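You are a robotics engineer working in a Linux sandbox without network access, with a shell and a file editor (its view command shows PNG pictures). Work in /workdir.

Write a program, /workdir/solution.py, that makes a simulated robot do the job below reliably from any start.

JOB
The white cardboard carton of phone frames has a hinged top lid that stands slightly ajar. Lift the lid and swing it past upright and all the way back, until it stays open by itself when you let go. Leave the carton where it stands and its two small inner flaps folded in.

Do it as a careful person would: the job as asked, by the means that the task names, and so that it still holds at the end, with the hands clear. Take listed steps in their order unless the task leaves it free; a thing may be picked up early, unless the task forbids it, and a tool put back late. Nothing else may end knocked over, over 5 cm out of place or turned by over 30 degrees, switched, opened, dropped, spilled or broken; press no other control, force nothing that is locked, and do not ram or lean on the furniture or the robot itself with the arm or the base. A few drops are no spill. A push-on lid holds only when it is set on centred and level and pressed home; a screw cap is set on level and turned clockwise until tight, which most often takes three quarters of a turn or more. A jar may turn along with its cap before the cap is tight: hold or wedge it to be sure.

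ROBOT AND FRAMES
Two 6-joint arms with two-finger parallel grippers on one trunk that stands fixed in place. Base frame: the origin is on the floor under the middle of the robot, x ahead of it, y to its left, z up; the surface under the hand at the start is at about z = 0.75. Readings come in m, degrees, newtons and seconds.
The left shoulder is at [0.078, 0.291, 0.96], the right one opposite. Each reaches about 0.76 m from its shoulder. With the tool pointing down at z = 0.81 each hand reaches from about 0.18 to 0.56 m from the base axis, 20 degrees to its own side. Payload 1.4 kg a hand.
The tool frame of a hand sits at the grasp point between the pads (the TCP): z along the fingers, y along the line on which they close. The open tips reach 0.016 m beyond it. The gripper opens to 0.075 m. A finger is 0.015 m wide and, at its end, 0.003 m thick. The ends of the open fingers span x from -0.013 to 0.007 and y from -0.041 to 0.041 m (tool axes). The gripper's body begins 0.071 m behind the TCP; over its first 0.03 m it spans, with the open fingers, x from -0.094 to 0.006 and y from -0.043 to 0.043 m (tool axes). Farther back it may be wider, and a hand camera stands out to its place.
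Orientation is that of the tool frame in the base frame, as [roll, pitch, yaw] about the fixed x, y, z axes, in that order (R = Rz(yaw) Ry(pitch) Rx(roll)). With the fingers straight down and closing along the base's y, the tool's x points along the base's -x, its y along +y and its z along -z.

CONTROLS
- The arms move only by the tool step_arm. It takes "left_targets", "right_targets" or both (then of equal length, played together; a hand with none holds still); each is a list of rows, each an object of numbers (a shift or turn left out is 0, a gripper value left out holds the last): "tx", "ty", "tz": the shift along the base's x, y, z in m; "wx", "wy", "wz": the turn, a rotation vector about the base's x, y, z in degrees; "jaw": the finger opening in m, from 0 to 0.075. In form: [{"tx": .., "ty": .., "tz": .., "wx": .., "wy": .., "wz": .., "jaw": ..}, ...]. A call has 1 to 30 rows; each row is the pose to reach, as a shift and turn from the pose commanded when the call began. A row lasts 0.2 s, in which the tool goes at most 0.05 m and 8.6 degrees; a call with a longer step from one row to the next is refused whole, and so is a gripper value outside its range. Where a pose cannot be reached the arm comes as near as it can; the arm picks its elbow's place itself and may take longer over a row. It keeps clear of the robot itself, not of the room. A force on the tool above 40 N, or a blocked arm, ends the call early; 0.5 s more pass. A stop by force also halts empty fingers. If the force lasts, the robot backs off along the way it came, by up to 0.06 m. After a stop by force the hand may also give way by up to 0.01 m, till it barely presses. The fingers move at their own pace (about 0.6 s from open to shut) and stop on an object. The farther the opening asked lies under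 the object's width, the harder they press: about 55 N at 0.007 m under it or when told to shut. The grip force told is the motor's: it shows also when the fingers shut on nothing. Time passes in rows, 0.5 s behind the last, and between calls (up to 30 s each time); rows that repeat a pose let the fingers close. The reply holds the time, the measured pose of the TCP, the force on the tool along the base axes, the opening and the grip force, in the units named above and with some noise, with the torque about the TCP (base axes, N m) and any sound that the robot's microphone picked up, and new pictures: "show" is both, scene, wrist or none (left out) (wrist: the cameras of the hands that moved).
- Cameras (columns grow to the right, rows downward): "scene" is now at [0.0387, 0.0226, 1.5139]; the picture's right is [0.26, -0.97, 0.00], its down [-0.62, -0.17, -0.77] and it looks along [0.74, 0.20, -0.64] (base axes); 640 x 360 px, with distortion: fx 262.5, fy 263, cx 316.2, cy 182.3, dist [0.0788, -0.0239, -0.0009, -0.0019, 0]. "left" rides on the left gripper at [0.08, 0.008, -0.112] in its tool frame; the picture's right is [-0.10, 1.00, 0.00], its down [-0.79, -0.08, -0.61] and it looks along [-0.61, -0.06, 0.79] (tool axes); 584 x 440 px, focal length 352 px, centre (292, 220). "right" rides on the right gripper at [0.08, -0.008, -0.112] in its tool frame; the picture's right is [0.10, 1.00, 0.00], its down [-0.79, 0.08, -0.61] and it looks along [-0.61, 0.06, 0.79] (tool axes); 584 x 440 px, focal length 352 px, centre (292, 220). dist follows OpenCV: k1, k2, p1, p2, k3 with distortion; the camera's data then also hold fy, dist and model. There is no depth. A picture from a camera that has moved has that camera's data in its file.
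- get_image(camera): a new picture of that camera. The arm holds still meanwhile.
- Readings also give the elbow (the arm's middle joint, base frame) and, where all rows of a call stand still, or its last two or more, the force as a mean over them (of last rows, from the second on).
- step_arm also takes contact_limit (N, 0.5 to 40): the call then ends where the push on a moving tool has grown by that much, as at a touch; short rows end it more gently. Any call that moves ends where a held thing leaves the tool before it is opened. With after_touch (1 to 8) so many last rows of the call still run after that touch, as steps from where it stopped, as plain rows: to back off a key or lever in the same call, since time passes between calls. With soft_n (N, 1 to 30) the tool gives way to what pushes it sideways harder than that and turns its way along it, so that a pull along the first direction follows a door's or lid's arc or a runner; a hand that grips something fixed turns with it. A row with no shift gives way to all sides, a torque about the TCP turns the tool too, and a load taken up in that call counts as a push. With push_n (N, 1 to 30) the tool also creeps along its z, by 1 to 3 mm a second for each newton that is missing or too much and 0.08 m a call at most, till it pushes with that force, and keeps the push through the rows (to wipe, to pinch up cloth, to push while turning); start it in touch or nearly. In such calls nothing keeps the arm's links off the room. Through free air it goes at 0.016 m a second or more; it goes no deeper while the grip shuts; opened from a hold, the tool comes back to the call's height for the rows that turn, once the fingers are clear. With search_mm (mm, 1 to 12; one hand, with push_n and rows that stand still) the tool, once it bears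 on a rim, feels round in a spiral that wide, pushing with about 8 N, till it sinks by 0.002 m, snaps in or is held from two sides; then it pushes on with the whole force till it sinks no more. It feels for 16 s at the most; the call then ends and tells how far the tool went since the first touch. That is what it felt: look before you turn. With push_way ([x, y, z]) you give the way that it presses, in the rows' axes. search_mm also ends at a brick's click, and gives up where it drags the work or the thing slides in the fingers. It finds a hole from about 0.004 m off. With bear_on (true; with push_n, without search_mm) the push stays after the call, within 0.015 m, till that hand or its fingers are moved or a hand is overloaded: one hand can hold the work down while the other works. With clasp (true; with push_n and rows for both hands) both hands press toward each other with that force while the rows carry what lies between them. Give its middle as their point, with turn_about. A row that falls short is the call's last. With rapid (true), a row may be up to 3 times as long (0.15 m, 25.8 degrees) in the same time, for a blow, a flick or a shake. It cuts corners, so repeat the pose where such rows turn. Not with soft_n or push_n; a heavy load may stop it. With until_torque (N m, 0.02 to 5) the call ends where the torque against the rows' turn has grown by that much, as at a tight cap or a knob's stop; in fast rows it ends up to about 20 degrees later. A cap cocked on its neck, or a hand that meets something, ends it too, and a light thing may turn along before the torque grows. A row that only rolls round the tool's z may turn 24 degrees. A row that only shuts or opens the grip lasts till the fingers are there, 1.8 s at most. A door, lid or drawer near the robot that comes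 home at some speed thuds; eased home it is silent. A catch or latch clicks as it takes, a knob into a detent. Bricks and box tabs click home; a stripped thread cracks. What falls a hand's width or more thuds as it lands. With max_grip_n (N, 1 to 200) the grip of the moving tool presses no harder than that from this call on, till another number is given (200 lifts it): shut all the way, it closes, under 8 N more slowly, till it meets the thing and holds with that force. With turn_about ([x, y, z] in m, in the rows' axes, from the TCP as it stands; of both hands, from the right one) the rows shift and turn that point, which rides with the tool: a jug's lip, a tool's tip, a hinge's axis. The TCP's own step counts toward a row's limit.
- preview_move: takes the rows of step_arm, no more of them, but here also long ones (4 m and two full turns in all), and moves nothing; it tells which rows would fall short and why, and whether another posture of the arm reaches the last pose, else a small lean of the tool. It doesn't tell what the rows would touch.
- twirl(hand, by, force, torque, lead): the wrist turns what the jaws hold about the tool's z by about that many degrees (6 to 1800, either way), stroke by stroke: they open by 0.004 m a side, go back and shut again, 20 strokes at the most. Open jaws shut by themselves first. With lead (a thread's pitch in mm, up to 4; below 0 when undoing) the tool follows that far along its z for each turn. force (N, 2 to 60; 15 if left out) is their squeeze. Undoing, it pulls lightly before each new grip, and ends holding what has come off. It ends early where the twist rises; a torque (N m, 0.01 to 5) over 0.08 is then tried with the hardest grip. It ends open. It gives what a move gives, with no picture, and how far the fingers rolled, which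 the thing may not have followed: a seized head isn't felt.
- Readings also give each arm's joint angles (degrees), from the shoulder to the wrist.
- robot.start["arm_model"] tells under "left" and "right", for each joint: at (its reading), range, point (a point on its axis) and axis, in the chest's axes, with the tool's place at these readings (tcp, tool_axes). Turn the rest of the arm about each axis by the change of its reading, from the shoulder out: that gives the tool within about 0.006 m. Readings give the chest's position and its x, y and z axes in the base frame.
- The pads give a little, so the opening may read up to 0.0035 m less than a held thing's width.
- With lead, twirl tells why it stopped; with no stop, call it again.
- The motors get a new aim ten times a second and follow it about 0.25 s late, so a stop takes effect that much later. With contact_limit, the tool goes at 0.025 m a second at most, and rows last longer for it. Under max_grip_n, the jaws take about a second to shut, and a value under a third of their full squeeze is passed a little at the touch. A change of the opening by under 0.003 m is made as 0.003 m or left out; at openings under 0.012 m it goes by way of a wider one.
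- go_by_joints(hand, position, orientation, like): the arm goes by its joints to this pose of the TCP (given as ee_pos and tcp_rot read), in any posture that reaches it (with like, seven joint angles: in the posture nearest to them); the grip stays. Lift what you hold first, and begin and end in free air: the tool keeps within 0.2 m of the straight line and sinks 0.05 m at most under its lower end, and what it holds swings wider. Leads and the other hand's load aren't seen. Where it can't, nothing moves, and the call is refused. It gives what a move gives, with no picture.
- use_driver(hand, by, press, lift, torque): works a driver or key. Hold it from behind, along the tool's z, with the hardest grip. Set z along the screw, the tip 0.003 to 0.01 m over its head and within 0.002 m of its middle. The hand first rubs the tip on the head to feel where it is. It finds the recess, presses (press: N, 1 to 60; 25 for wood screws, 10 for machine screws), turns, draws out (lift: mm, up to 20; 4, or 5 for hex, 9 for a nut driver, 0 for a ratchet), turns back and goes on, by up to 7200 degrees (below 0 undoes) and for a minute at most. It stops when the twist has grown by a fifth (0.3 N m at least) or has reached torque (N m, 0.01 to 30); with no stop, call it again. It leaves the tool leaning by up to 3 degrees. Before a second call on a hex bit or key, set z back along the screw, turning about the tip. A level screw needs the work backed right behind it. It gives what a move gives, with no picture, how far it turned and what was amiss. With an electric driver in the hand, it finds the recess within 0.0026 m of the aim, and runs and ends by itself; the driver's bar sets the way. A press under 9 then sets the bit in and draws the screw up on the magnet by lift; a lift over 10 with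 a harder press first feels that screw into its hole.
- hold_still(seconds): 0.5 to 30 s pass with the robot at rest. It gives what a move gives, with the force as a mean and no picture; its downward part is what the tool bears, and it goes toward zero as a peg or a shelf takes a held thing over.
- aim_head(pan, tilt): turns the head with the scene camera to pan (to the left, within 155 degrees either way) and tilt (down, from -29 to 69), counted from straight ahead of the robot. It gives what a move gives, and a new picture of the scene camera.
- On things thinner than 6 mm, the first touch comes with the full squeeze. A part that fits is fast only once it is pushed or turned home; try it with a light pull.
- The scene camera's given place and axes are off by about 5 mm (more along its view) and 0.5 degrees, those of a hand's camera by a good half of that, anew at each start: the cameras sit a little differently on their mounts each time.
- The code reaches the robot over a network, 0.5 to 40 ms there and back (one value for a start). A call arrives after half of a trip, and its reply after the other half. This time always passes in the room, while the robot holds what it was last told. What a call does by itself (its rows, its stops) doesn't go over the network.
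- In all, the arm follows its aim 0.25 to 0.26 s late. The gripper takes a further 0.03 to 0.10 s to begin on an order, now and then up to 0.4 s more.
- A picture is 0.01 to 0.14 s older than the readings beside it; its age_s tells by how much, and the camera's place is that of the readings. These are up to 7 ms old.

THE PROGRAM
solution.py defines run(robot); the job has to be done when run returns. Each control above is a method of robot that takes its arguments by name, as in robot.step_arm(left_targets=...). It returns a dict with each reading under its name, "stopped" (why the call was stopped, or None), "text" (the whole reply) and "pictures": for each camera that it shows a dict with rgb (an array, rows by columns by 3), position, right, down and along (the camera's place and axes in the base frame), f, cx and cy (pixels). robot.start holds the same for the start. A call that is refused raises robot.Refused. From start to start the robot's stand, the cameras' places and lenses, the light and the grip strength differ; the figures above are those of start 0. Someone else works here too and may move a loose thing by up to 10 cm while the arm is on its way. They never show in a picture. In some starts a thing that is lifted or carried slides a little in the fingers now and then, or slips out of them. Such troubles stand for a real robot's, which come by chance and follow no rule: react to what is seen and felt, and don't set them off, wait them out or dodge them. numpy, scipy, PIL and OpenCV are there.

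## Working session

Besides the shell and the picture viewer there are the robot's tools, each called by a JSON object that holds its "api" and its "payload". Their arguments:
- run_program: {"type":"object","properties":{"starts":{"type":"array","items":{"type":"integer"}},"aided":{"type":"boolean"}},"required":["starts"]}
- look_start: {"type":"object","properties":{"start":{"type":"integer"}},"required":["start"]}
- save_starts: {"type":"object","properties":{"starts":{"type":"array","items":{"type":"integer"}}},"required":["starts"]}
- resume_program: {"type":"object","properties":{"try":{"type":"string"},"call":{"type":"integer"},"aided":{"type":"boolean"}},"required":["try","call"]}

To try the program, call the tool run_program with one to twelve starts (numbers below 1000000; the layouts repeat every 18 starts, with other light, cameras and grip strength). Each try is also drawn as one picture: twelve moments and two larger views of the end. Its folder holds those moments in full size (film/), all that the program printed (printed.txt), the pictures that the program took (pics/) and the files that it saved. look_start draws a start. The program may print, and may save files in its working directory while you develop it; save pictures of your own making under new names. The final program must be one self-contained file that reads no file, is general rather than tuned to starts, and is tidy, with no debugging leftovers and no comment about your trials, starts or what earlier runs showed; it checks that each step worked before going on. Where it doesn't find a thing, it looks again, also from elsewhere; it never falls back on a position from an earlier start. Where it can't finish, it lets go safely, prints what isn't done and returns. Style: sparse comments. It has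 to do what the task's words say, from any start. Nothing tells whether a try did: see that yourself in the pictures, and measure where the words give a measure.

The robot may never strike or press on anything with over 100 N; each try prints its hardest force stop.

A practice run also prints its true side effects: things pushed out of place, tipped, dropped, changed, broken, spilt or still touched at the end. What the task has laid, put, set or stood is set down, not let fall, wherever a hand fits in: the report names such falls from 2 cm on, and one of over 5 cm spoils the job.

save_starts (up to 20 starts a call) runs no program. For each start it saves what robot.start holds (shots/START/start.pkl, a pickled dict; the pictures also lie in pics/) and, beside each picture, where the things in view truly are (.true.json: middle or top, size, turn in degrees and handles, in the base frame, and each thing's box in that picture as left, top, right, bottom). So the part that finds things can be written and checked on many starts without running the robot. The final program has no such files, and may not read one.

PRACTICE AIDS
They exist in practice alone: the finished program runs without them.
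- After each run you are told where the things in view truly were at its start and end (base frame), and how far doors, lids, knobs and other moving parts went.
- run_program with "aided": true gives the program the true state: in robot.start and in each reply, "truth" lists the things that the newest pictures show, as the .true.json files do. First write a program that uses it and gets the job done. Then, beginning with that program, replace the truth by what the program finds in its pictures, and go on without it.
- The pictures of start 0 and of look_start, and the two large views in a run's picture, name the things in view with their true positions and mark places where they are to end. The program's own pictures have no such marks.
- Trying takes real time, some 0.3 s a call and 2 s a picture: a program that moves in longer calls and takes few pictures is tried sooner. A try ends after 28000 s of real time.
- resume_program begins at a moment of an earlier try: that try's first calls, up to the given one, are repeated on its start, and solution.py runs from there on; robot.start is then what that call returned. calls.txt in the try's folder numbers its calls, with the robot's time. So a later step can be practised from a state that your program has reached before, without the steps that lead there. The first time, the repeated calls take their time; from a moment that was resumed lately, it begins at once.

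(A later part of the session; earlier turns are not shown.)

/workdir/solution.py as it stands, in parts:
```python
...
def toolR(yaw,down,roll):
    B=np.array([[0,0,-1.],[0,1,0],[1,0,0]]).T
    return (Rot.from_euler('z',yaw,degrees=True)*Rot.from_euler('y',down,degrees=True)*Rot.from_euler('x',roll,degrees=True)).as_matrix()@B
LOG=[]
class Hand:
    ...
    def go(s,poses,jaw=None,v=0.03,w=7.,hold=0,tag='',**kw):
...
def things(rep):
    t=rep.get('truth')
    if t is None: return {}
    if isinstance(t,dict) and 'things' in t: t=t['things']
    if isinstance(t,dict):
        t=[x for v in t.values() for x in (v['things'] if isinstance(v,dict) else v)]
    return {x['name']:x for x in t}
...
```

View /workdir/runs/003_start0/film.png

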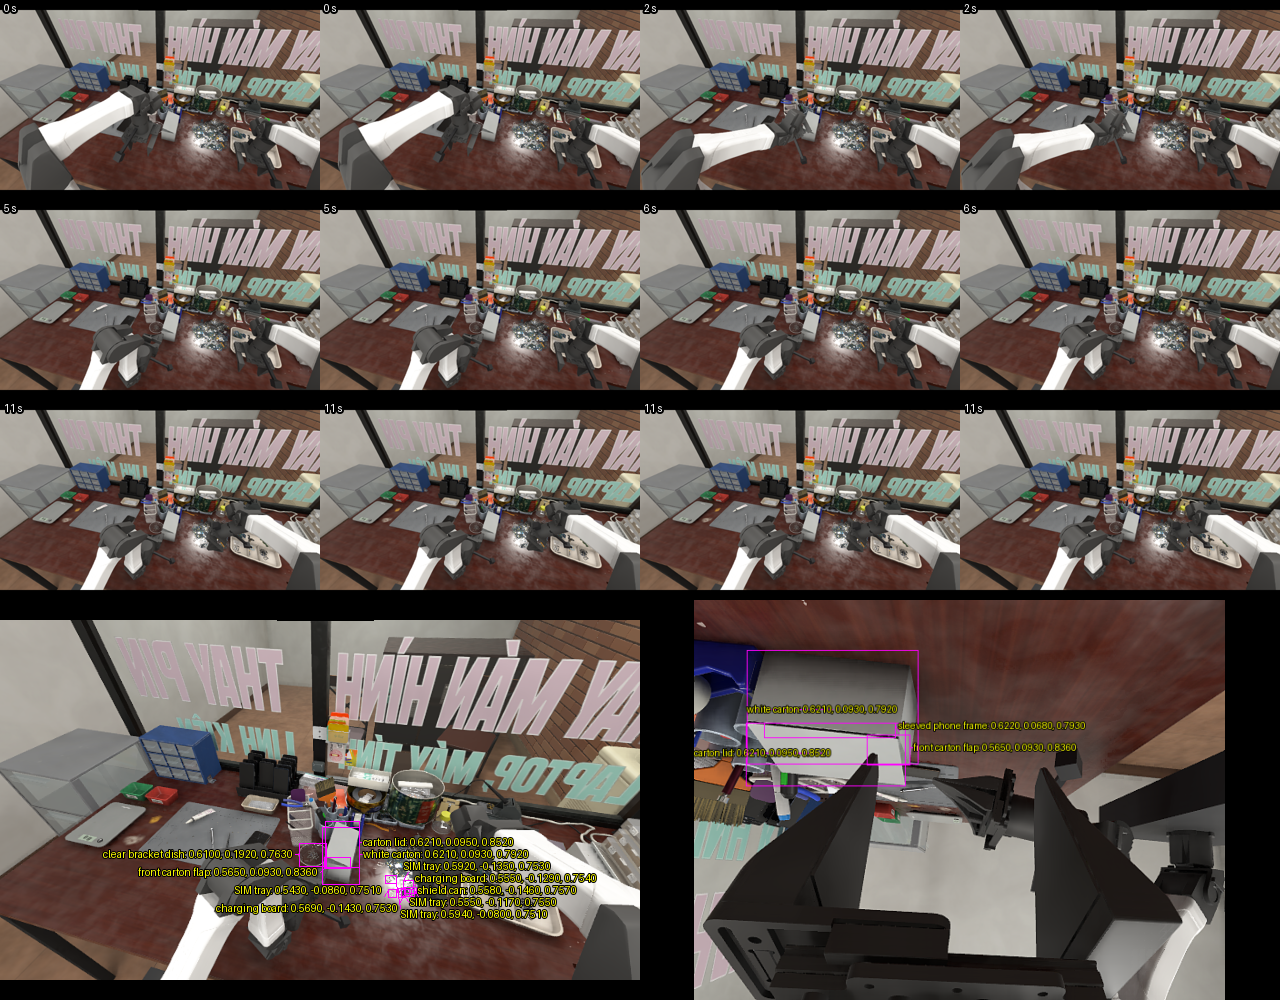

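```bash
cd /workdir; python3 -c "
import cv2,numpy as np
p='runs/003_start0/pics/'
ims=[cv2.imread(p+n+'.png') for n in ['001_left','002_left','003_left','006_right']]
cv2.imwrite('pics/z.png',np.vstack([np.hstack(ims[:2]),np.hstack(ims[2:])]))
"
```

```text
(no output)
```

View /workdir/pics/z.png

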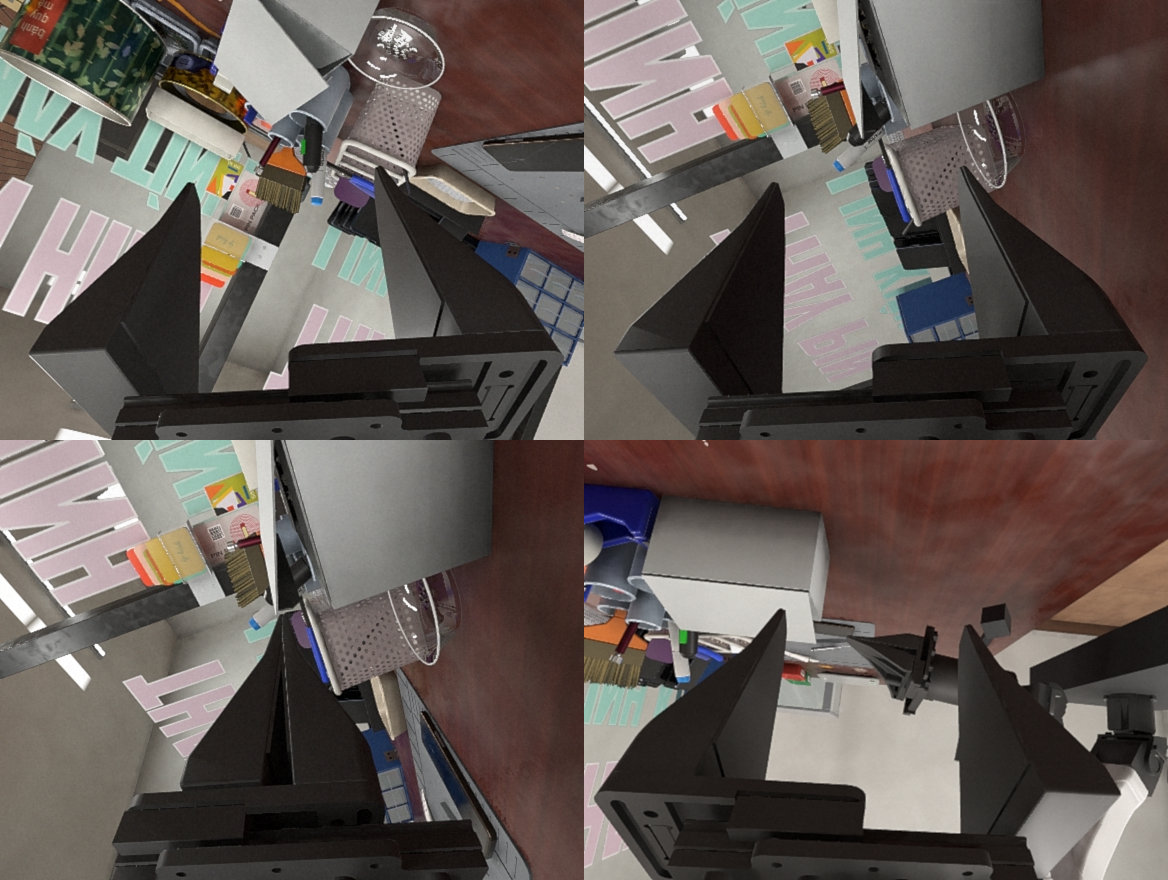

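```bash
cd /workdir; cat lib.txt > solution.py; cat >> solution.py <<'E'
def run(robot):
    lid=things(robot.start)['carton lid']
    piv=np.array(lid['pivot']); ax=np.array(lid['axis']); ax/=np.linalg.norm(ax); up=np.array([0,0,1.]); lf=np.cross(up,ax)
    yaw=np.degrees(np.arctan2(ax[1],ax[0]))
    L=Hand(robot,'left')
    f=piv-0.08*ax
    def pose(th,d,r=0.075,dip=12):
        t=np.radians(th); R=toolR(yaw,dip,th-90)
        return f+d*ax+r*(np.cos(t)*lf+np.sin(t)*up)-0.016*R[:,2],R
    def st(r):
        T=things(r); print('    ',{k:(v.get('now'),v['centre'],v.get('yaw')) for k,v in T.items() if 'carton' in k})
    r=L.go([(f-0.10*ax+0.06*lf+0.12*up,toolR(yaw,40,-40)),pose(10,-0.03)],jaw=0.0,show='both',tag='a',hold=2)
    r=L.go([pose(10,0.015)],v=0.01,show='both',tag='in'); st(r)
    r=L.go([pose(20,0.018),pose(30,0.03)],v=0.01,show='both',tag='30'); st(r)
    prev=30
    for th in (60,90,120,150,170,185):
        r=L.go([pose(a,0.03,0.07) for a in np.arange(prev+5,th+1,5)],v=0.01,show='scene',tag=str(th)); st(r); prev=th
    r=L.go([pose(a,0.03,0.07) for a in np.arange(180,119,-5)],v=0.01,show='both',tag='back'); st(r)
    r=L.go([pose(120,-0.05)],v=0.01,show='both',tag='out'); st(r)
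    robot.hold_still(seconds=10); r=robot.get_image(camera='scene'); st(r)
    pickle.dump(LOG,open('log.pkl','wb'))
E
```

```text
(no output)
```

{"api": "run_program", "payload": {"starts": [0], "aided": true}}

```text
start 0: the program ran to its end; ended at 33 s after 13 calls; force stops 0; side effects: none; picture: runs/004_start0/film.png
truly, at the start (base frame, m): carton lid middle [0.621, 0.095, 0.852], turned to 18.0 degrees (shut 0.0, open 200.0); side key middle [0.571, -0.335, 0.753], turned -77.0 degrees; charging board middle [0.564, -0.216, 0.755], turned -90.0 degrees; SIM tray middle [0.587, -0.32, 0.755], turned -20.0 degrees; charging board middle [0.578, -0.23, 0.751], turned 174.0 degrees; charging board middle [0.588, -0.251, 0.752], turned -74.0 degrees; charging board middle [0.562, -0.195, 0.751], turned 110.0 degrees; charging board middle [0.592, -0.242, 0.757], turned -1.0 degrees; charging board middle [0.579, -0.216, 0.753], turned -125.0 degrees; SIM tray middle [0.599, -0.317, 0.755], turned -20.0 degrees; torn flex connector middle [0.597, -0.245, 0.759], turned 27.0 degrees; charging board middle [0.593, -0.237, 0.756], turned 149.0 degrees; SIM tray middle [0.6, -0.332, 0.753], turned -18.0 degrees; charging board middle [0.575, -0.18, 0.757], turned 137.0 degrees; charging board middle [0.564, -0.164, 0.753], turned -57.0 degrees; SIM tray middle [0.594, -0.205, 0.757], turned -109.0 degrees
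truly, at the end (base frame, m): carton lid middle [0.621, 0.097, 0.848], turned to 12.6 degrees (shut 0.0, open 200.0); front carton flap middle [0.565, 0.093, 0.836], turned to -0.0 degrees (shut 0.0, open 190.0); SIM tray middle [0.543, -0.086, 0.751], turned -30.0 degrees; white carton middle [0.621, 0.093, 0.792], turned -91.0 degrees; SIM tray middle [0.555, -0.117, 0.755], turned -20.0 degrees; side key middle [0.571, -0.335, 0.753], turned -77.0 degrees; SIM tray middle [0.594, -0.08, 0.751], turned -50.0 degrees; charging board middle [0.564, -0.216, 0.755], turned -90.0 degrees; charging board middle [0.555, -0.129, 0.754], turned -70.0 degrees; SIM tray middle [0.587, -0.32, 0.755], turned -20.0 degrees; SIM tray middle [0.585, -0.118, 0.755], turned 10.0 degrees; charging board middle [0.578, -0.23, 0.751], turned 174.0 degrees; charging board middle [0.588, -0.251, 0.752], turned -74.0 degrees; charging board middle [0.562, -0.195, 0.751], turned 110.0 degrees; shield can middle [0.558, -0.146, 0.757], turned -140.0 degrees; charging board middle [0.592, -0.242, 0.757], turned -1.0 degrees
truly, parts that move: carton lid turns from 0 (shut) to 200 (open) degrees: 18 at the start, 12.6 to 18 on the way, 12.6 at the end; front carton flap turns from 0 (shut) to 190 (open) degrees: -0 at the start, -0 to -0 on the way, -0 at the end; back carton flap turns from 0 (shut) to 190 (open) degrees: -0 at the start, -0 to -0 on the way, -0 at the end
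{'carton lid': (12.6, [0.621, 0.097, 0.848], None), 'front carton flap': (-0.0, [0.565, 0.093, 0.836], None), 'back carton flap': (-0.0, [0.677, 0.091, 0.836], None), 'white carton': (None, [0.621, 0.093, 0.792], -91.0)}
120 left cmd [0.5537 0.0153 0.9009] err mm [0.2 1.9 4.3] deg [-0.6 -0.   0. ] F [-3.0, 5.2, 2.3] q [41.6, 40.2, 0.0, 104.3, -39.0, 129.3, -19.4] w 0.0
     {'carton lid': (12.6, [0.621, 0.097, 0.848], None), 'front carton flap': (-0.0, [0.565, 0.093, 0.836], None), 'back carton flap': (-0.0, [0.677, 0.091, 0.836], None), 'white carton': (None, [0.621, 0.093, 0.792], -91.0)}
150 left cmd [ 0.5532 -0.0103  0.8753] err mm [0.8 1.7 4.1] deg [-0.1 -0.1  0. ] F [-3.7, 4.9, -0.9] q [45.7, 50.6, 0.0, 96.0, -40.0, 133.3, -48.3] w 0.0
     {'carton lid': (12.6, [0.621, 0.097, 0.848], None), 'front carton flap': (-0.0, [0.565, 0.093, 0.836], None), 'white carton': (None, [0.621, 0.093, 0.792], -91.0), 'back carton flap': (-0.0, [0.677, 0.091, 0.836], None)}
170 left cmd [ 0.553  -0.0186  0.8525] err mm [-0.1  1.9  3.3] deg [ 0.1  0.3 -0.1] F [-3.0, 3.8, 3.2] q [47.1, 57.1, 0.0, 93.0, -42.7, 134.5, -67.7] w 0.0
     {'carton lid': (12.6, [0.621, 0.097, 0.848], None), 'front carton flap': (-0.0, [0.565, 0.093, 0.836], None), 'white carton': (None, [0.621, 0.093, 0.792], -91.0), 'back carton flap': (-0.0, [0.677, 0.091, 0.836], None)}
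185 left cmd [ 0.553  -0.0194  0.8342] err mm [0.5 2.1 2.5] deg [-0.1  0.1  0.1] F [-2.3, 3.3, 4.1] q [47.4, 62.3, 0.0, 91.5, -46.6, 135.0, -82.5] w 0.0
     {'carton lid': (12.6, [0.621, 0.097, 0.848], None), 'front carton flap': (-0.0, [0.565, 0.093, 0.836], None), 'white carton': (None, [0.621, 0.093, 0.792], -91.0)}
back left cmd [0.5537 0.0153 0.9009] err mm [ 0.3 -2.  -4.4] deg [ 0.5  0.1 -0. ] F [1.3, -2.1, -3.0] q [42.1, 42.1, 0.0, 103.3, -39.4, 129.9, -20.2] w 0.0
     {'carton lid': (12.6, [0.621, 0.097, 0.848], None), 'front carton flap': (-0.0, [0.565, 0.093, 0.836], None), 'white carton': (None, [0.621, 0.093, 0.792], -91.0)}
out left cmd [0.4736 0.0144 0.9053] err mm [ 1.6  0.3 -5.4] deg [ 1.   0.7 -0.2] F [2.9, -2.8, -0.9] q [49.4, 32.3, 0.0, 119.0, -42.6, 136.7, -17.1] w 0.0
     {'carton lid': (12.6, [0.621, 0.097, 0.848], None), 'front carton flap': (-0.0, [0.565, 0.093, 0.836], None), 'white carton': (None, [0.621, 0.093, 0.792], -91.0)}
     {'carton lid': (12.6, [0.621, 0.097, 0.848], None), 'front carton flap': (-0.0, [0.565, 0.093, 0.836], None), 'white carton': (None, [0.621, 0.093, 0.792], -91.0)}
```

```bash
cd /workdir; head -6 runs/004_start0/printed.txt | cut -c1-250; ls runs/004_start0/pics/*left.png; python3 -c "
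import cv2,numpy as np
p='runs/004_start0/pics/'
ims=[cv2.imread(p+n+'.png') for n in ['001_left','002_left','003_left','011_left']]
cv2.imwrite('pics/z.png',np.vstack([np.hstack(ims[:2]),np.hstack(ims[2:])]))
"
```

```text
a left cmd [0.4959 0.1254 0.8534] err mm [-2.7 -0.9 -1.2] deg [ 0.3  0.5 -0.6] F [-2.5, -0.9, 3.4] q [25.0, 40.0, 0.0, 144.5, -80.9, 112.8, 85.1] w 0.0
in left cmd [0.5408 0.1245 0.8534] err mm [-0.9 -0.6  4.5] deg [-0.5 -0.5  0. ] F [-1.2, -0.3, 0.7] q [22.0, 42.5, 0.0, 134.2, -74.5, 110.4, 84.8] w 0.0
     {'carton lid': (17.7, [0.621, 0.095, 0.852], None), 'front carton flap': (-0.0, [0.565, 0.093, 0.836], None), 'white carton': (None, [0.621, 0.093, 0.792], -91.0), 'back carton flap': (-0.0, [0.677, 0.091, 0.836], None)}
30 left cmd [0.5557 0.1153 0.8778] err mm [-2.   1.9 -7.3] deg [-0.1  0.6 -0.2] F [-0.3, 0.6, -2.8] q [22.7, 37.1, 0.0, 129.7, -63.3, 110.8, 65.0] w 0.0
     {'carton lid': (12.6, [0.621, 0.097, 0.848], None), 'front carton flap': (-0.0, [0.565, 0.093, 0.836], None), 'white carton': (None, [0.621, 0.093, 0.792], -91.0), 'back carton flap': (-0.0, [0.677, 0.091, 0.836], None)}
60 left cmd [0.5551 0.0853 0.9009] err mm [-1.2  2.4 -7.6] deg [0.1 0.8 0. ] F [-0.1, 1.2, -4.6] q [28.8, 32.2, 0.0, 123.3, -51.2, 117.0, 36.6] w 0.0
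runs/004_start0/pics/000_left.png
runs/004_start0/pics/001_left.png
runs/004_start0/pics/002_left.png
runs/004_start0/pics/003_left.png
runs/004_start0/pics/010_left.png
runs/004_start0/pics/011_left.png
```

View /workdir/pics/z.png

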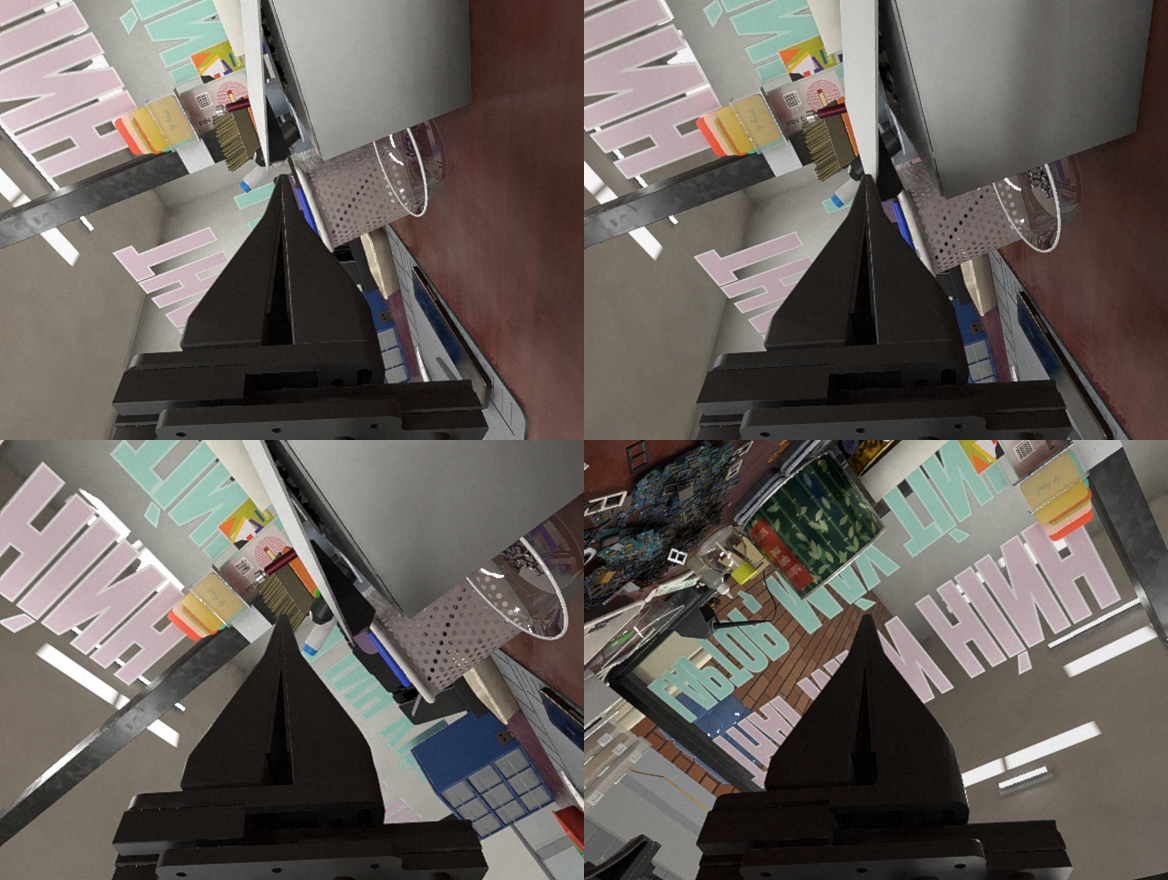

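```bash
cd /workdir; cat lib.txt > solution.py; cat >> solution.py <<'E'
def run(robot):
    lid=things(robot.start)['carton lid']
    piv=np.array(lid['pivot']); ax=np.array(lid['axis']); ax/=np.linalg.norm(ax); up=np.array([0,0,1.]); lf=np.cross(up,ax)
    yaw=np.degrees(np.arctan2(ax[1],ax[0]))
    L=Hand(robot,'left')
    f=piv-0.08*ax+[0,-0.004,-0.008]
    def pose(th,d,r=0.07):
        t=np.radians(th); R=toolR(yaw+np.interp(th,[0,90,180],[-22,-20,-8]),np.interp(th,[20,90,180],[10,15,28]),np.interp(th,[10,190],[-82,70]))
        return f+d*ax+r*(np.cos(t)*lf+np.sin(t)*up)-0.016*R[:,2],R
    def st(r):
        T=things(r); print('    ',{k:(v.get('now'),v['centre'],v.get('yaw')) for k,v in T.items() if k in('carton lid','white carton')})
    r=L.go([(f-0.10*ax+0.06*lf+0.12*up,toolR(yaw,40,-40)),pose(10,-0.05)],jaw=0.0,show='both',tag='a',hold=2)
    r=L.go([pose(10,-0.02)],v=0.01,show='both',tag='pre'); st(r)
    r=L.go([pose(10,0.015)],v=0.01,show='both',tag='in'); st(r)
    r=L.go([pose(20,0.018),pose(30,0.03)],v=0.01,show='both',tag='30'); st(r)
    prev=30
    for th in (60,90,120,150,170):
        r=L.go([pose(a,0.03,0.07) for a in np.arange(prev+5,th+1,5)],v=0.01,show='scene',tag=str(th)); st(r); prev=th
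        if th>=90:
            r=L.go([pose(a,0.03,0.07) for a in np.arange(th-5,th-51,-5)],v=0.01,show='scene',tag='back',hold=5); st(r); prev=th-50
    r=L.go([pose(120,-0.05)],v=0.01,show='both',tag='out'); st(r)
    robot.hold_still(seconds=20); r=robot.get_image(camera='scene'); st(r)
    pickle.dump(LOG,open('log.pkl','wb'))
E
```

```text
(no output)
```

{"api": "run_program", "payload": {"starts": [0], "aided": true}}

```text
start 0: the program ran to its end; ended at 59 s after 16 calls; force stops 0; side effects: none; picture: runs/005_start0/film.png
truly, at the start (base frame, m): carton lid middle [0.621, 0.095, 0.852], turned to 18.0 degrees (shut 0.0, open 200.0); side key middle [0.571, -0.335, 0.753], turned -77.0 degrees; charging board middle [0.564, -0.216, 0.755], turned -90.0 degrees; SIM tray middle [0.587, -0.32, 0.755], turned -20.0 degrees; charging board middle [0.578, -0.23, 0.751], turned 174.0 degrees; charging board middle [0.588, -0.251, 0.752], turned -74.0 degrees; charging board middle [0.562, -0.195, 0.751], turned 110.0 degrees; charging board middle [0.592, -0.242, 0.757], turned -1.0 degrees; charging board middle [0.579, -0.216, 0.753], turned -125.0 degrees; SIM tray middle [0.599, -0.317, 0.755], turned -20.0 degrees; torn flex connector middle [0.597, -0.245, 0.759], turned 27.0 degrees; charging board middle [0.593, -0.237, 0.756], turned 149.0 degrees; SIM tray middle [0.6, -0.332, 0.753], turned -18.0 degrees; charging board middle [0.575, -0.18, 0.757], turned 137.0 degrees; charging board middle [0.564, -0.164, 0.753], turned -57.0 degrees; SIM tray middle [0.594, -0.205, 0.757], turned -109.0 degrees
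truly, at the end (base frame, m): carton lid middle [0.634, -0.01, 0.847], turned to 167.9 degrees (shut 0.0, open 200.0); front carton flap middle [0.577, 0.081, 0.836], turned to -0.0 degrees (shut 0.0, open 190.0); SIM tray middle [0.543, -0.086, 0.751], turned -30.0 degrees; sleeved phone frame middle [0.634, 0.045, 0.791], turned -89.0 degrees; sleeved phone frame middle [0.634, 0.052, 0.791], turned -90.0 degrees; sleeved phone frame middle [0.635, 0.058, 0.793], turned -89.0 degrees; sleeved phone frame middle [0.633, 0.071, 0.794], turned -90.0 degrees; sleeved phone frame middle [0.633, 0.064, 0.791], turned -89.0 degrees; sleeved phone frame middle [0.633, 0.083, 0.794], turned -90.0 degrees; sleeved phone frame middle [0.633, 0.077, 0.791], turned -90.0 degrees; sleeved phone frame middle [0.633, 0.09, 0.791], turned -90.0 degrees; sleeved phone frame middle [0.634, 0.096, 0.794], turned -89.0 degrees; white carton middle [0.634, 0.083, 0.792], turned -90.0 degrees; sleeved phone frame middle [0.634, 0.102, 0.792], turned -90.0 degrees; SIM tray middle [0.555, -0.117, 0.755], turned -20.0 degrees; sleeved phone frame middle [0.634, 0.109, 0.792], turned -90.0 degrees
truly, parts that move: carton lid turns from 0 (shut) to 200 (open) degrees: 18 at the start, 14.5 to 167.9 on the way, 167.9 at the end; front carton flap turns from 0 (shut) to 190 (open) degrees: -0 at the start, -0 to -0 on the way, -0 at the end; back carton flap turns from 0 (shut) to 190 (open) degrees: -0 at the start, -0 to -0 on the way, -0 at the end; tweezer leg turns from 0 (shut) to 3 (open) degrees: -0 at the start, -0 to -0 on the way, -0 at the end
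90 left cmd [0.5556 0.0516 0.9031] err mm [-8.3 -2.6 -6.7] deg [ 1.4  1.7 -0. ] F [-3.0, 2.6, -0.7] q [28.0, 30.4, 0.0, 118.7, -42.0, 96.7, 15.8] w 0.0
     {'carton lid': (78.9, [0.635, 0.043, 0.885], None), 'white carton': (None, [0.632, 0.078, 0.793], -86.0)}
back left cmd [0.5566 0.1056 0.8772] err mm [-7.1 -8.7  1.5] deg [ 1.4  1.7 -1.5] F [-3.0, -0.1, 1.5] q [16.5, 35.7, 0.0, 126.8, -58.9, 83.1, 54.3] w 0.0
     {'carton lid': (41.6, [0.636, 0.076, 0.872], None), 'white carton': (None, [0.634, 0.084, 0.795], -90.0)}
120 left cmd [0.5549 0.0155 0.8949] err mm [-1.2  1.8  6. ] deg [ 0.5 -0.4  1. ] F [-4.3, 2.6, -0.5] q [35.4, 34.0, 0.0, 108.4, -32.3, 108.4, -5.0] w 0.0
     {'carton lid': (110.8, [0.634, 0.021, 0.883], None), 'white carton': (None, [0.634, 0.083, 0.792], -90.0)}
back left cmd [0.556  0.0757 0.8985] err mm [-0.3 -0.9 -0.5] deg [2.  0.6 0.9] F [2.4, -1.2, -1.6] q [22.9, 30.8, 0.0, 121.9, -47.8, 92.6, 30.4] w 0.0
     {'carton lid': (112.2, [0.634, 0.02, 0.882], None), 'white carton': (None, [0.634, 0.083, 0.792], -90.0)}
150 left cmd [ 0.5545 -0.0113  0.8704] err mm [-0.4  0.4  7.5] deg [ 0.4 -1.4  0.8] F [-6.2, 5.7, 1.8] q [41.2, 42.2, 0.0, 98.1, -25.0, 116.8, -25.0] w 0.0
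     {'carton lid': (141.8, [0.634, 0.0, 0.867], None), 'white carton': (None, [0.634, 0.083, 0.792], -90.0)}
back left cmd [0.5553 0.039  0.9025] err mm [-0.2 -0.8 -3.7] deg [1.8 0.7 1. ] F [2.8, -2.3, -2.2] q [30.7, 32.0, 0.0, 114.1, -38.0, 101.7, 8.2] w 0.0
     {'carton lid': (147.3, [0.634, -0.003, 0.863], None), 'white carton': (None, [0.634, 0.083, 0.792], -90.0)}
170 left cmd [ 0.5546 -0.0203  0.8483] err mm [-0.2  1.   8.3] deg [ 0.2 -1.5  0.5] F [-3.6, 3.6, 2.9] q [43.3, 47.7, 0.0, 92.7, -21.0, 120.0, -37.9] w 0.0
     {'carton lid': (162.7, [0.634, -0.009, 0.851], None), 'white carton': (None, [0.634, 0.083, 0.792], -90.0)}
back left cmd [0.5549 0.0155 0.8949] err mm [-0.8 -1.6 -3.5] deg [ 1.9 -0.   1. ] F [3.4, -2.6, -0.9] q [36.0, 35.7, 0.0, 107.3, -32.0, 109.3, -5.6] w 0.0
     {'carton lid': (167.9, [0.634, -0.01, 0.847], None), 'white carton': (None, [0.634, 0.083, 0.792], -90.0)}
out left cmd [0.4749 0.0171 0.8949] err mm [ 0.7  0.3 -2.1] deg [ 1.8 -0.1  0.9] F [5.4, -4.6, -2.8] q [42.5, 25.0, 0.0, 124.9, -38.0, 115.1, -3.0] w 0.0
     {'carton lid': (167.9, [0.634, -0.01, 0.847], None), 'white carton': (None, [0.634, 0.083, 0.792], -90.0)}
     {'carton lid': (167.9, [0.634, -0.01, 0.847], None), 'white carton': (None, [0.634, 0.083, 0.792], -90.0)}
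```

```bash
cd /workdir; cut -c1-200 runs/005_start0/printed.txt;  python3 -c "
import cv2,numpy as np
p='runs/005_start0/pics/'
ims=[cv2.imread(p+n+'.png') for n in ['001_left','002_left','003_left','004_left']]
cv2.imwrite('pics/z.png',np.vstack([np.hstack(ims[:2]),np.hstack(ims[2:])]))
"
```

```text
a left cmd [0.4769 0.1227 0.8439] err mm [-2.7 -0.5  0.1] deg [ 1.7  1.8 -0. ] F [-1.7, -1.7, 4.9] q [14.9, 42.8, 0.0, 146.2, -86.5, 82.4, 79.4] w 0.0
pre left cmd [0.5069 0.1221 0.8439] err mm [-0.5 -1.7  8.1] deg [1.  0.1 0.1] F [-4.2, 0.1, 4.7] q [13.8, 43.9, 0.0, 139.2, -82.4, 81.2, 79.4] w 0.0
     {'carton lid': (18.0, [0.621, 0.095, 0.852], None), 'white carton': (None, [0.621, 0.093, 0.792], -91.0)}
in left cmd [0.5419 0.1214 0.8439] err mm [-3.7 -2.5  5.3] deg [ 0.9  0.8 -0.3] F [-5.0, 1.2, 0.7] q [12.6, 45.9, 0.0, 131.0, -75.7, 79.6, 79.4] w 0.0
     {'carton lid': (15.4, [0.625, 0.094, 0.85], None), 'white carton': (None, [0.625, 0.092, 0.792], -91.0)}
30 left cmd [0.5567 0.1126 0.867 ] err mm [-14.3  -1.9 -18.7] deg [ 1.5  4.6 -1.1] F [-6.1, 2.8, -2.6] q [14.2, 40.7, 0.0, 128.7, -63.5, 80.9, 63.0] w 0.0
     {'carton lid': (14.5, [0.63, 0.089, 0.849], None), 'white carton': (None, [0.63, 0.086, 0.792], -90.0)}
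60 left cmd [0.5562 0.0868 0.8932] err mm [ -9.   -2.8 -10.9] deg [ 1.3  2.5 -0.5] F [-2.5, 3.0, -0.9] q [20.4, 32.4, 0.0, 125.1, -51.8, 88.2, 39.0] w 0.0
     {'carton lid': (45.3, [0.635, 0.069, 0.874], None), 'white carton': (None, [0.632, 0.08, 0.795], -87.0)}
90 left cmd [0.5556 0.0516 0.9031] err mm [-8.3 -2.6 -6.7] deg [ 1.4  1.7 -0. ] F [-3.0, 2.6, -0.7] q [28.0, 30.4, 0.0, 118.7, -42.0, 96.7, 15.8] w 0.0
     {'carton lid': (78.9, [0.635, 0.043, 0.885], None), 'white carton': (None, [0.632, 0.078, 0.793], -86.0)}
back left cmd [0.5566 0.1056 0.8772] err mm [-7.1 -8.7  1.5] deg [ 1.4  1.7 -1.5] F [-3.0, -0.1, 1.5] q [16.5, 35.7, 0.0, 126.8, -58.9, 83.1, 54.3] w 0.0
     {'carton lid': (41.6, [0.636, 0.076, 0.872], None), 'white carton': (None, [0.634, 0.084, 0.795], -90.0)}
120 left cmd [0.5549 0.0155 0.8949] err mm [-1.2  1.8  6. ] deg [ 0.5 -0.4  1. ] F [-4.3, 2.6, -0.5] q [35.4, 34.0, 0.0, 108.4, -32.3, 108.4, -5.0] w 0.0
     {'carton lid': (110.8, [0.634, 0.021, 0.883], None), 'white carton': (None, [0.634, 0.083, 0.792], -90.0)}
back left cmd [0.556  0.0757 0.8985] err mm [-0.3 -0.9 -0.5] deg [2.  0.6 0.9] F [2.4, -1.2, -1.6] q [22.9, 30.8, 0.0, 121.9, -47.8, 92.6, 30.4] w 0.0
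     {'carton lid': (112.2, [0.634, 0.02, 0.882], None), 'white carton': (None, [0.634, 0.083, 0.792], -90.0)}
150 left cmd [ 0.5545 -0.0113  0.8704] err mm [-0.4  0.4  7.5] deg [ 0.4 -1.4  0.8] F [-6.2, 5.7, 1.8] q [41.2, 42.2, 0.0, 98.1, -25.0, 116.8, -25.0] w 0.0
     {'carton lid': (141.8, [0.634, 0.0, 0.867], None), 'white carton': (None, [0.634, 0.083, 0.792], -90.0)}
back left cmd [0.5553 0.039  0.9025] err mm [-0.2 -0.8 -3.7] deg [1.8 0.7 1. ] F [2.8, -2.3, -2.2] q [30.7, 32.0, 0.0, 114.1, -38.0, 101.7, 8.2] w 0.0
     {'carton lid': (147.3, [0.634, -0.003, 0.863], None), 'white carton': (None, [0.634, 0.083, 0.792], -90.0)}
170 left cmd [ 0.5546 -0.0203  0.8483] err mm [-0.2  1.   8.3] deg [ 0.2 -1.5  0.5] F [-3.6, 3.6, 2.9] q [43.3, 47.7, 0.0, 92.7, -21.0, 120.0, -37.9] w 0.0
     {'carton lid': (162.7, [0.634, -0.009, 0.851], None), 'white carton': (None, [0.634, 0.083, 0.792], -90.0)}
back left cmd [0.5549 0.0155 0.8949] err mm [-0.8 -1.6 -3.5] deg [ 1.9 -0.   1. ] F [3.4, -2.6, -0.9] q [36.0, 35.7, 0.0, 107.3, -32.0, 109.3, -5.6] w 0.0
     {'carton lid': (167.9, [0.634, -0.01, 0.847], None), 'white carton': (None, [0.634, 0.083, 0.792], -90.0)}
out left cmd [0.4749 0.0171 0.8949] err mm [ 0.7  0.3 -2.1] deg [ 1.8 -0.1  0.9] F [5.4, -4.6, -2.8] q [42.5, 25.0, 0.0, 124.9, -38.0, 115.1, -3.0] w 0.0
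     {'carton lid': (167.9, [0.634, -0.01, 0.847], None), 'white carton': (None, [0.634, 0.083, 0.792], -90.0)}
     {'carton lid': (167.9, [0.634, -0.01, 0.847], None), 'white carton': (None, [0.634, 0.083, 0.792], -90.0)}
```

View /workdir/pics/z.png

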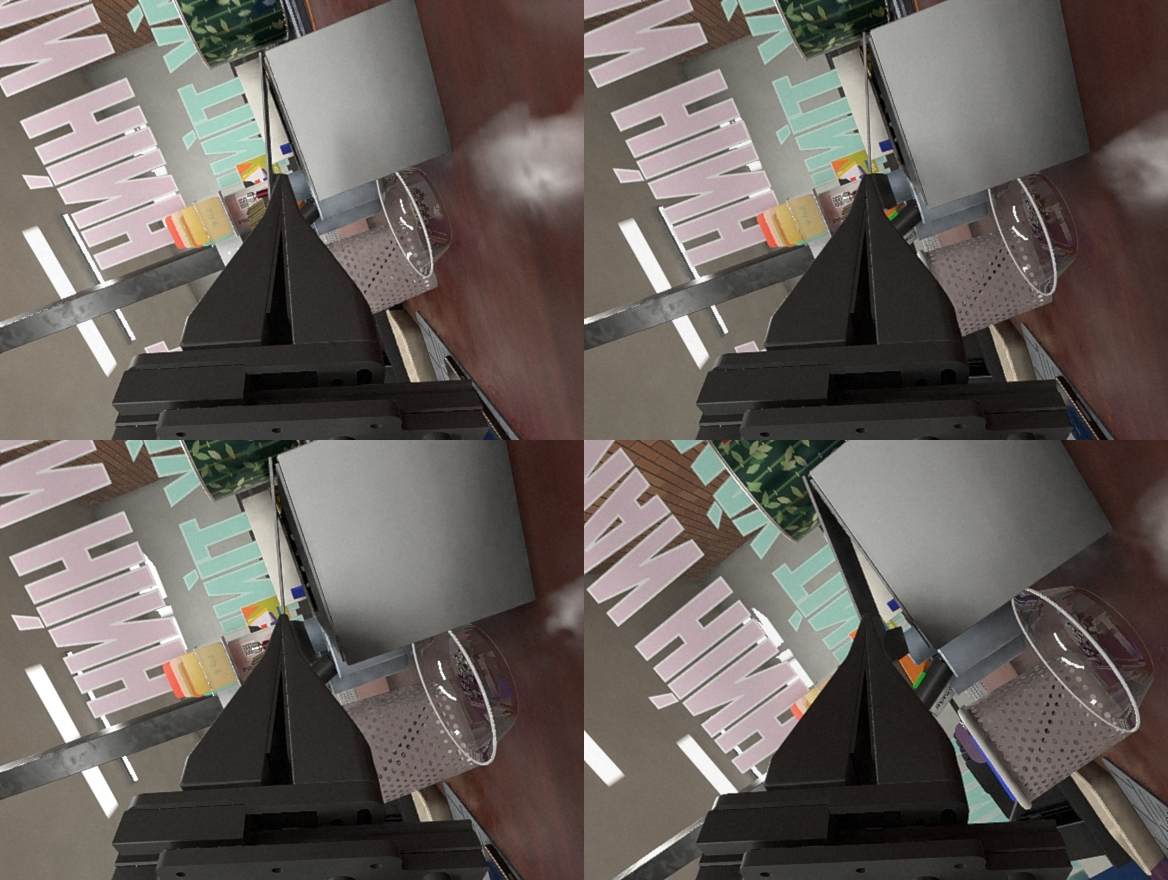

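```bash
cd /workdir; cat lib.txt > solution.py; cat >> solution.py <<'E'
def run(robot):
    lid=things(robot.start)['carton lid']
    piv=np.array(lid['pivot']); ax=np.array(lid['axis']); ax/=np.linalg.norm(ax); up=np.array([0,0,1.]); lf=np.cross(up,ax)
    yaw=np.degrees(np.arctan2(ax[1],ax[0]))
    L=Hand(robot,'left'); R=Hand(robot,'right')
    f=piv-0.08*ax
    def pose(th,d,r=0.072,dip=14):
        t=np.radians(th); R=toolR(yaw-20,dip,-80)
        return f+d*ax+r*(np.cos(t)*lf+np.sin(t)*up)-0.016*R[:,2],R
    R.go([(np.array([R.p[0],R.p[1],1.02]),R.R),(np.array([0.28,-0.38,1.02]),R.R)],v=0.045,tag='park')
    L.go([(np.array([0.44,0.22,0.93]),toolR(-10,25,-70))],jaw=0,v=0.045,w=8,tag='ready')
    r=robot.aim_head(pan=5,tilt=45); LOG.append(('head',r))
    L.go([pose(30,-0.075)],show='wrist',tag='far',hold=2)
    L.go([pose(10,-0.06)],tag='a',v=0.01)
    for i in range(3): L.go([(L.p,L.R)],tag='  hold')
    r=robot.get_image(camera='left'); LOG.append(('img',r))
    L.go([pose(10,-0.03)],tag='b',v=0.005)
    for i in range(3): L.go([(L.p,L.R)],tag='  hold')
    r=robot.get_image(camera='left'); LOG.append(('img',r))
    for dz in (-0.003,-0.003,-0.003,0.003,0.003,0.003):
        L.go([(L.p+[0,0,dz],L.R)],tag=f'dz{dz}',hold=2)
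    L.go([pose(10,-0.06)],tag='c',v=0.01,hold=3,show='wrist')
    pickle.dump(LOG,open('log.pkl','wb'))
E
```

```text
(no output)
```

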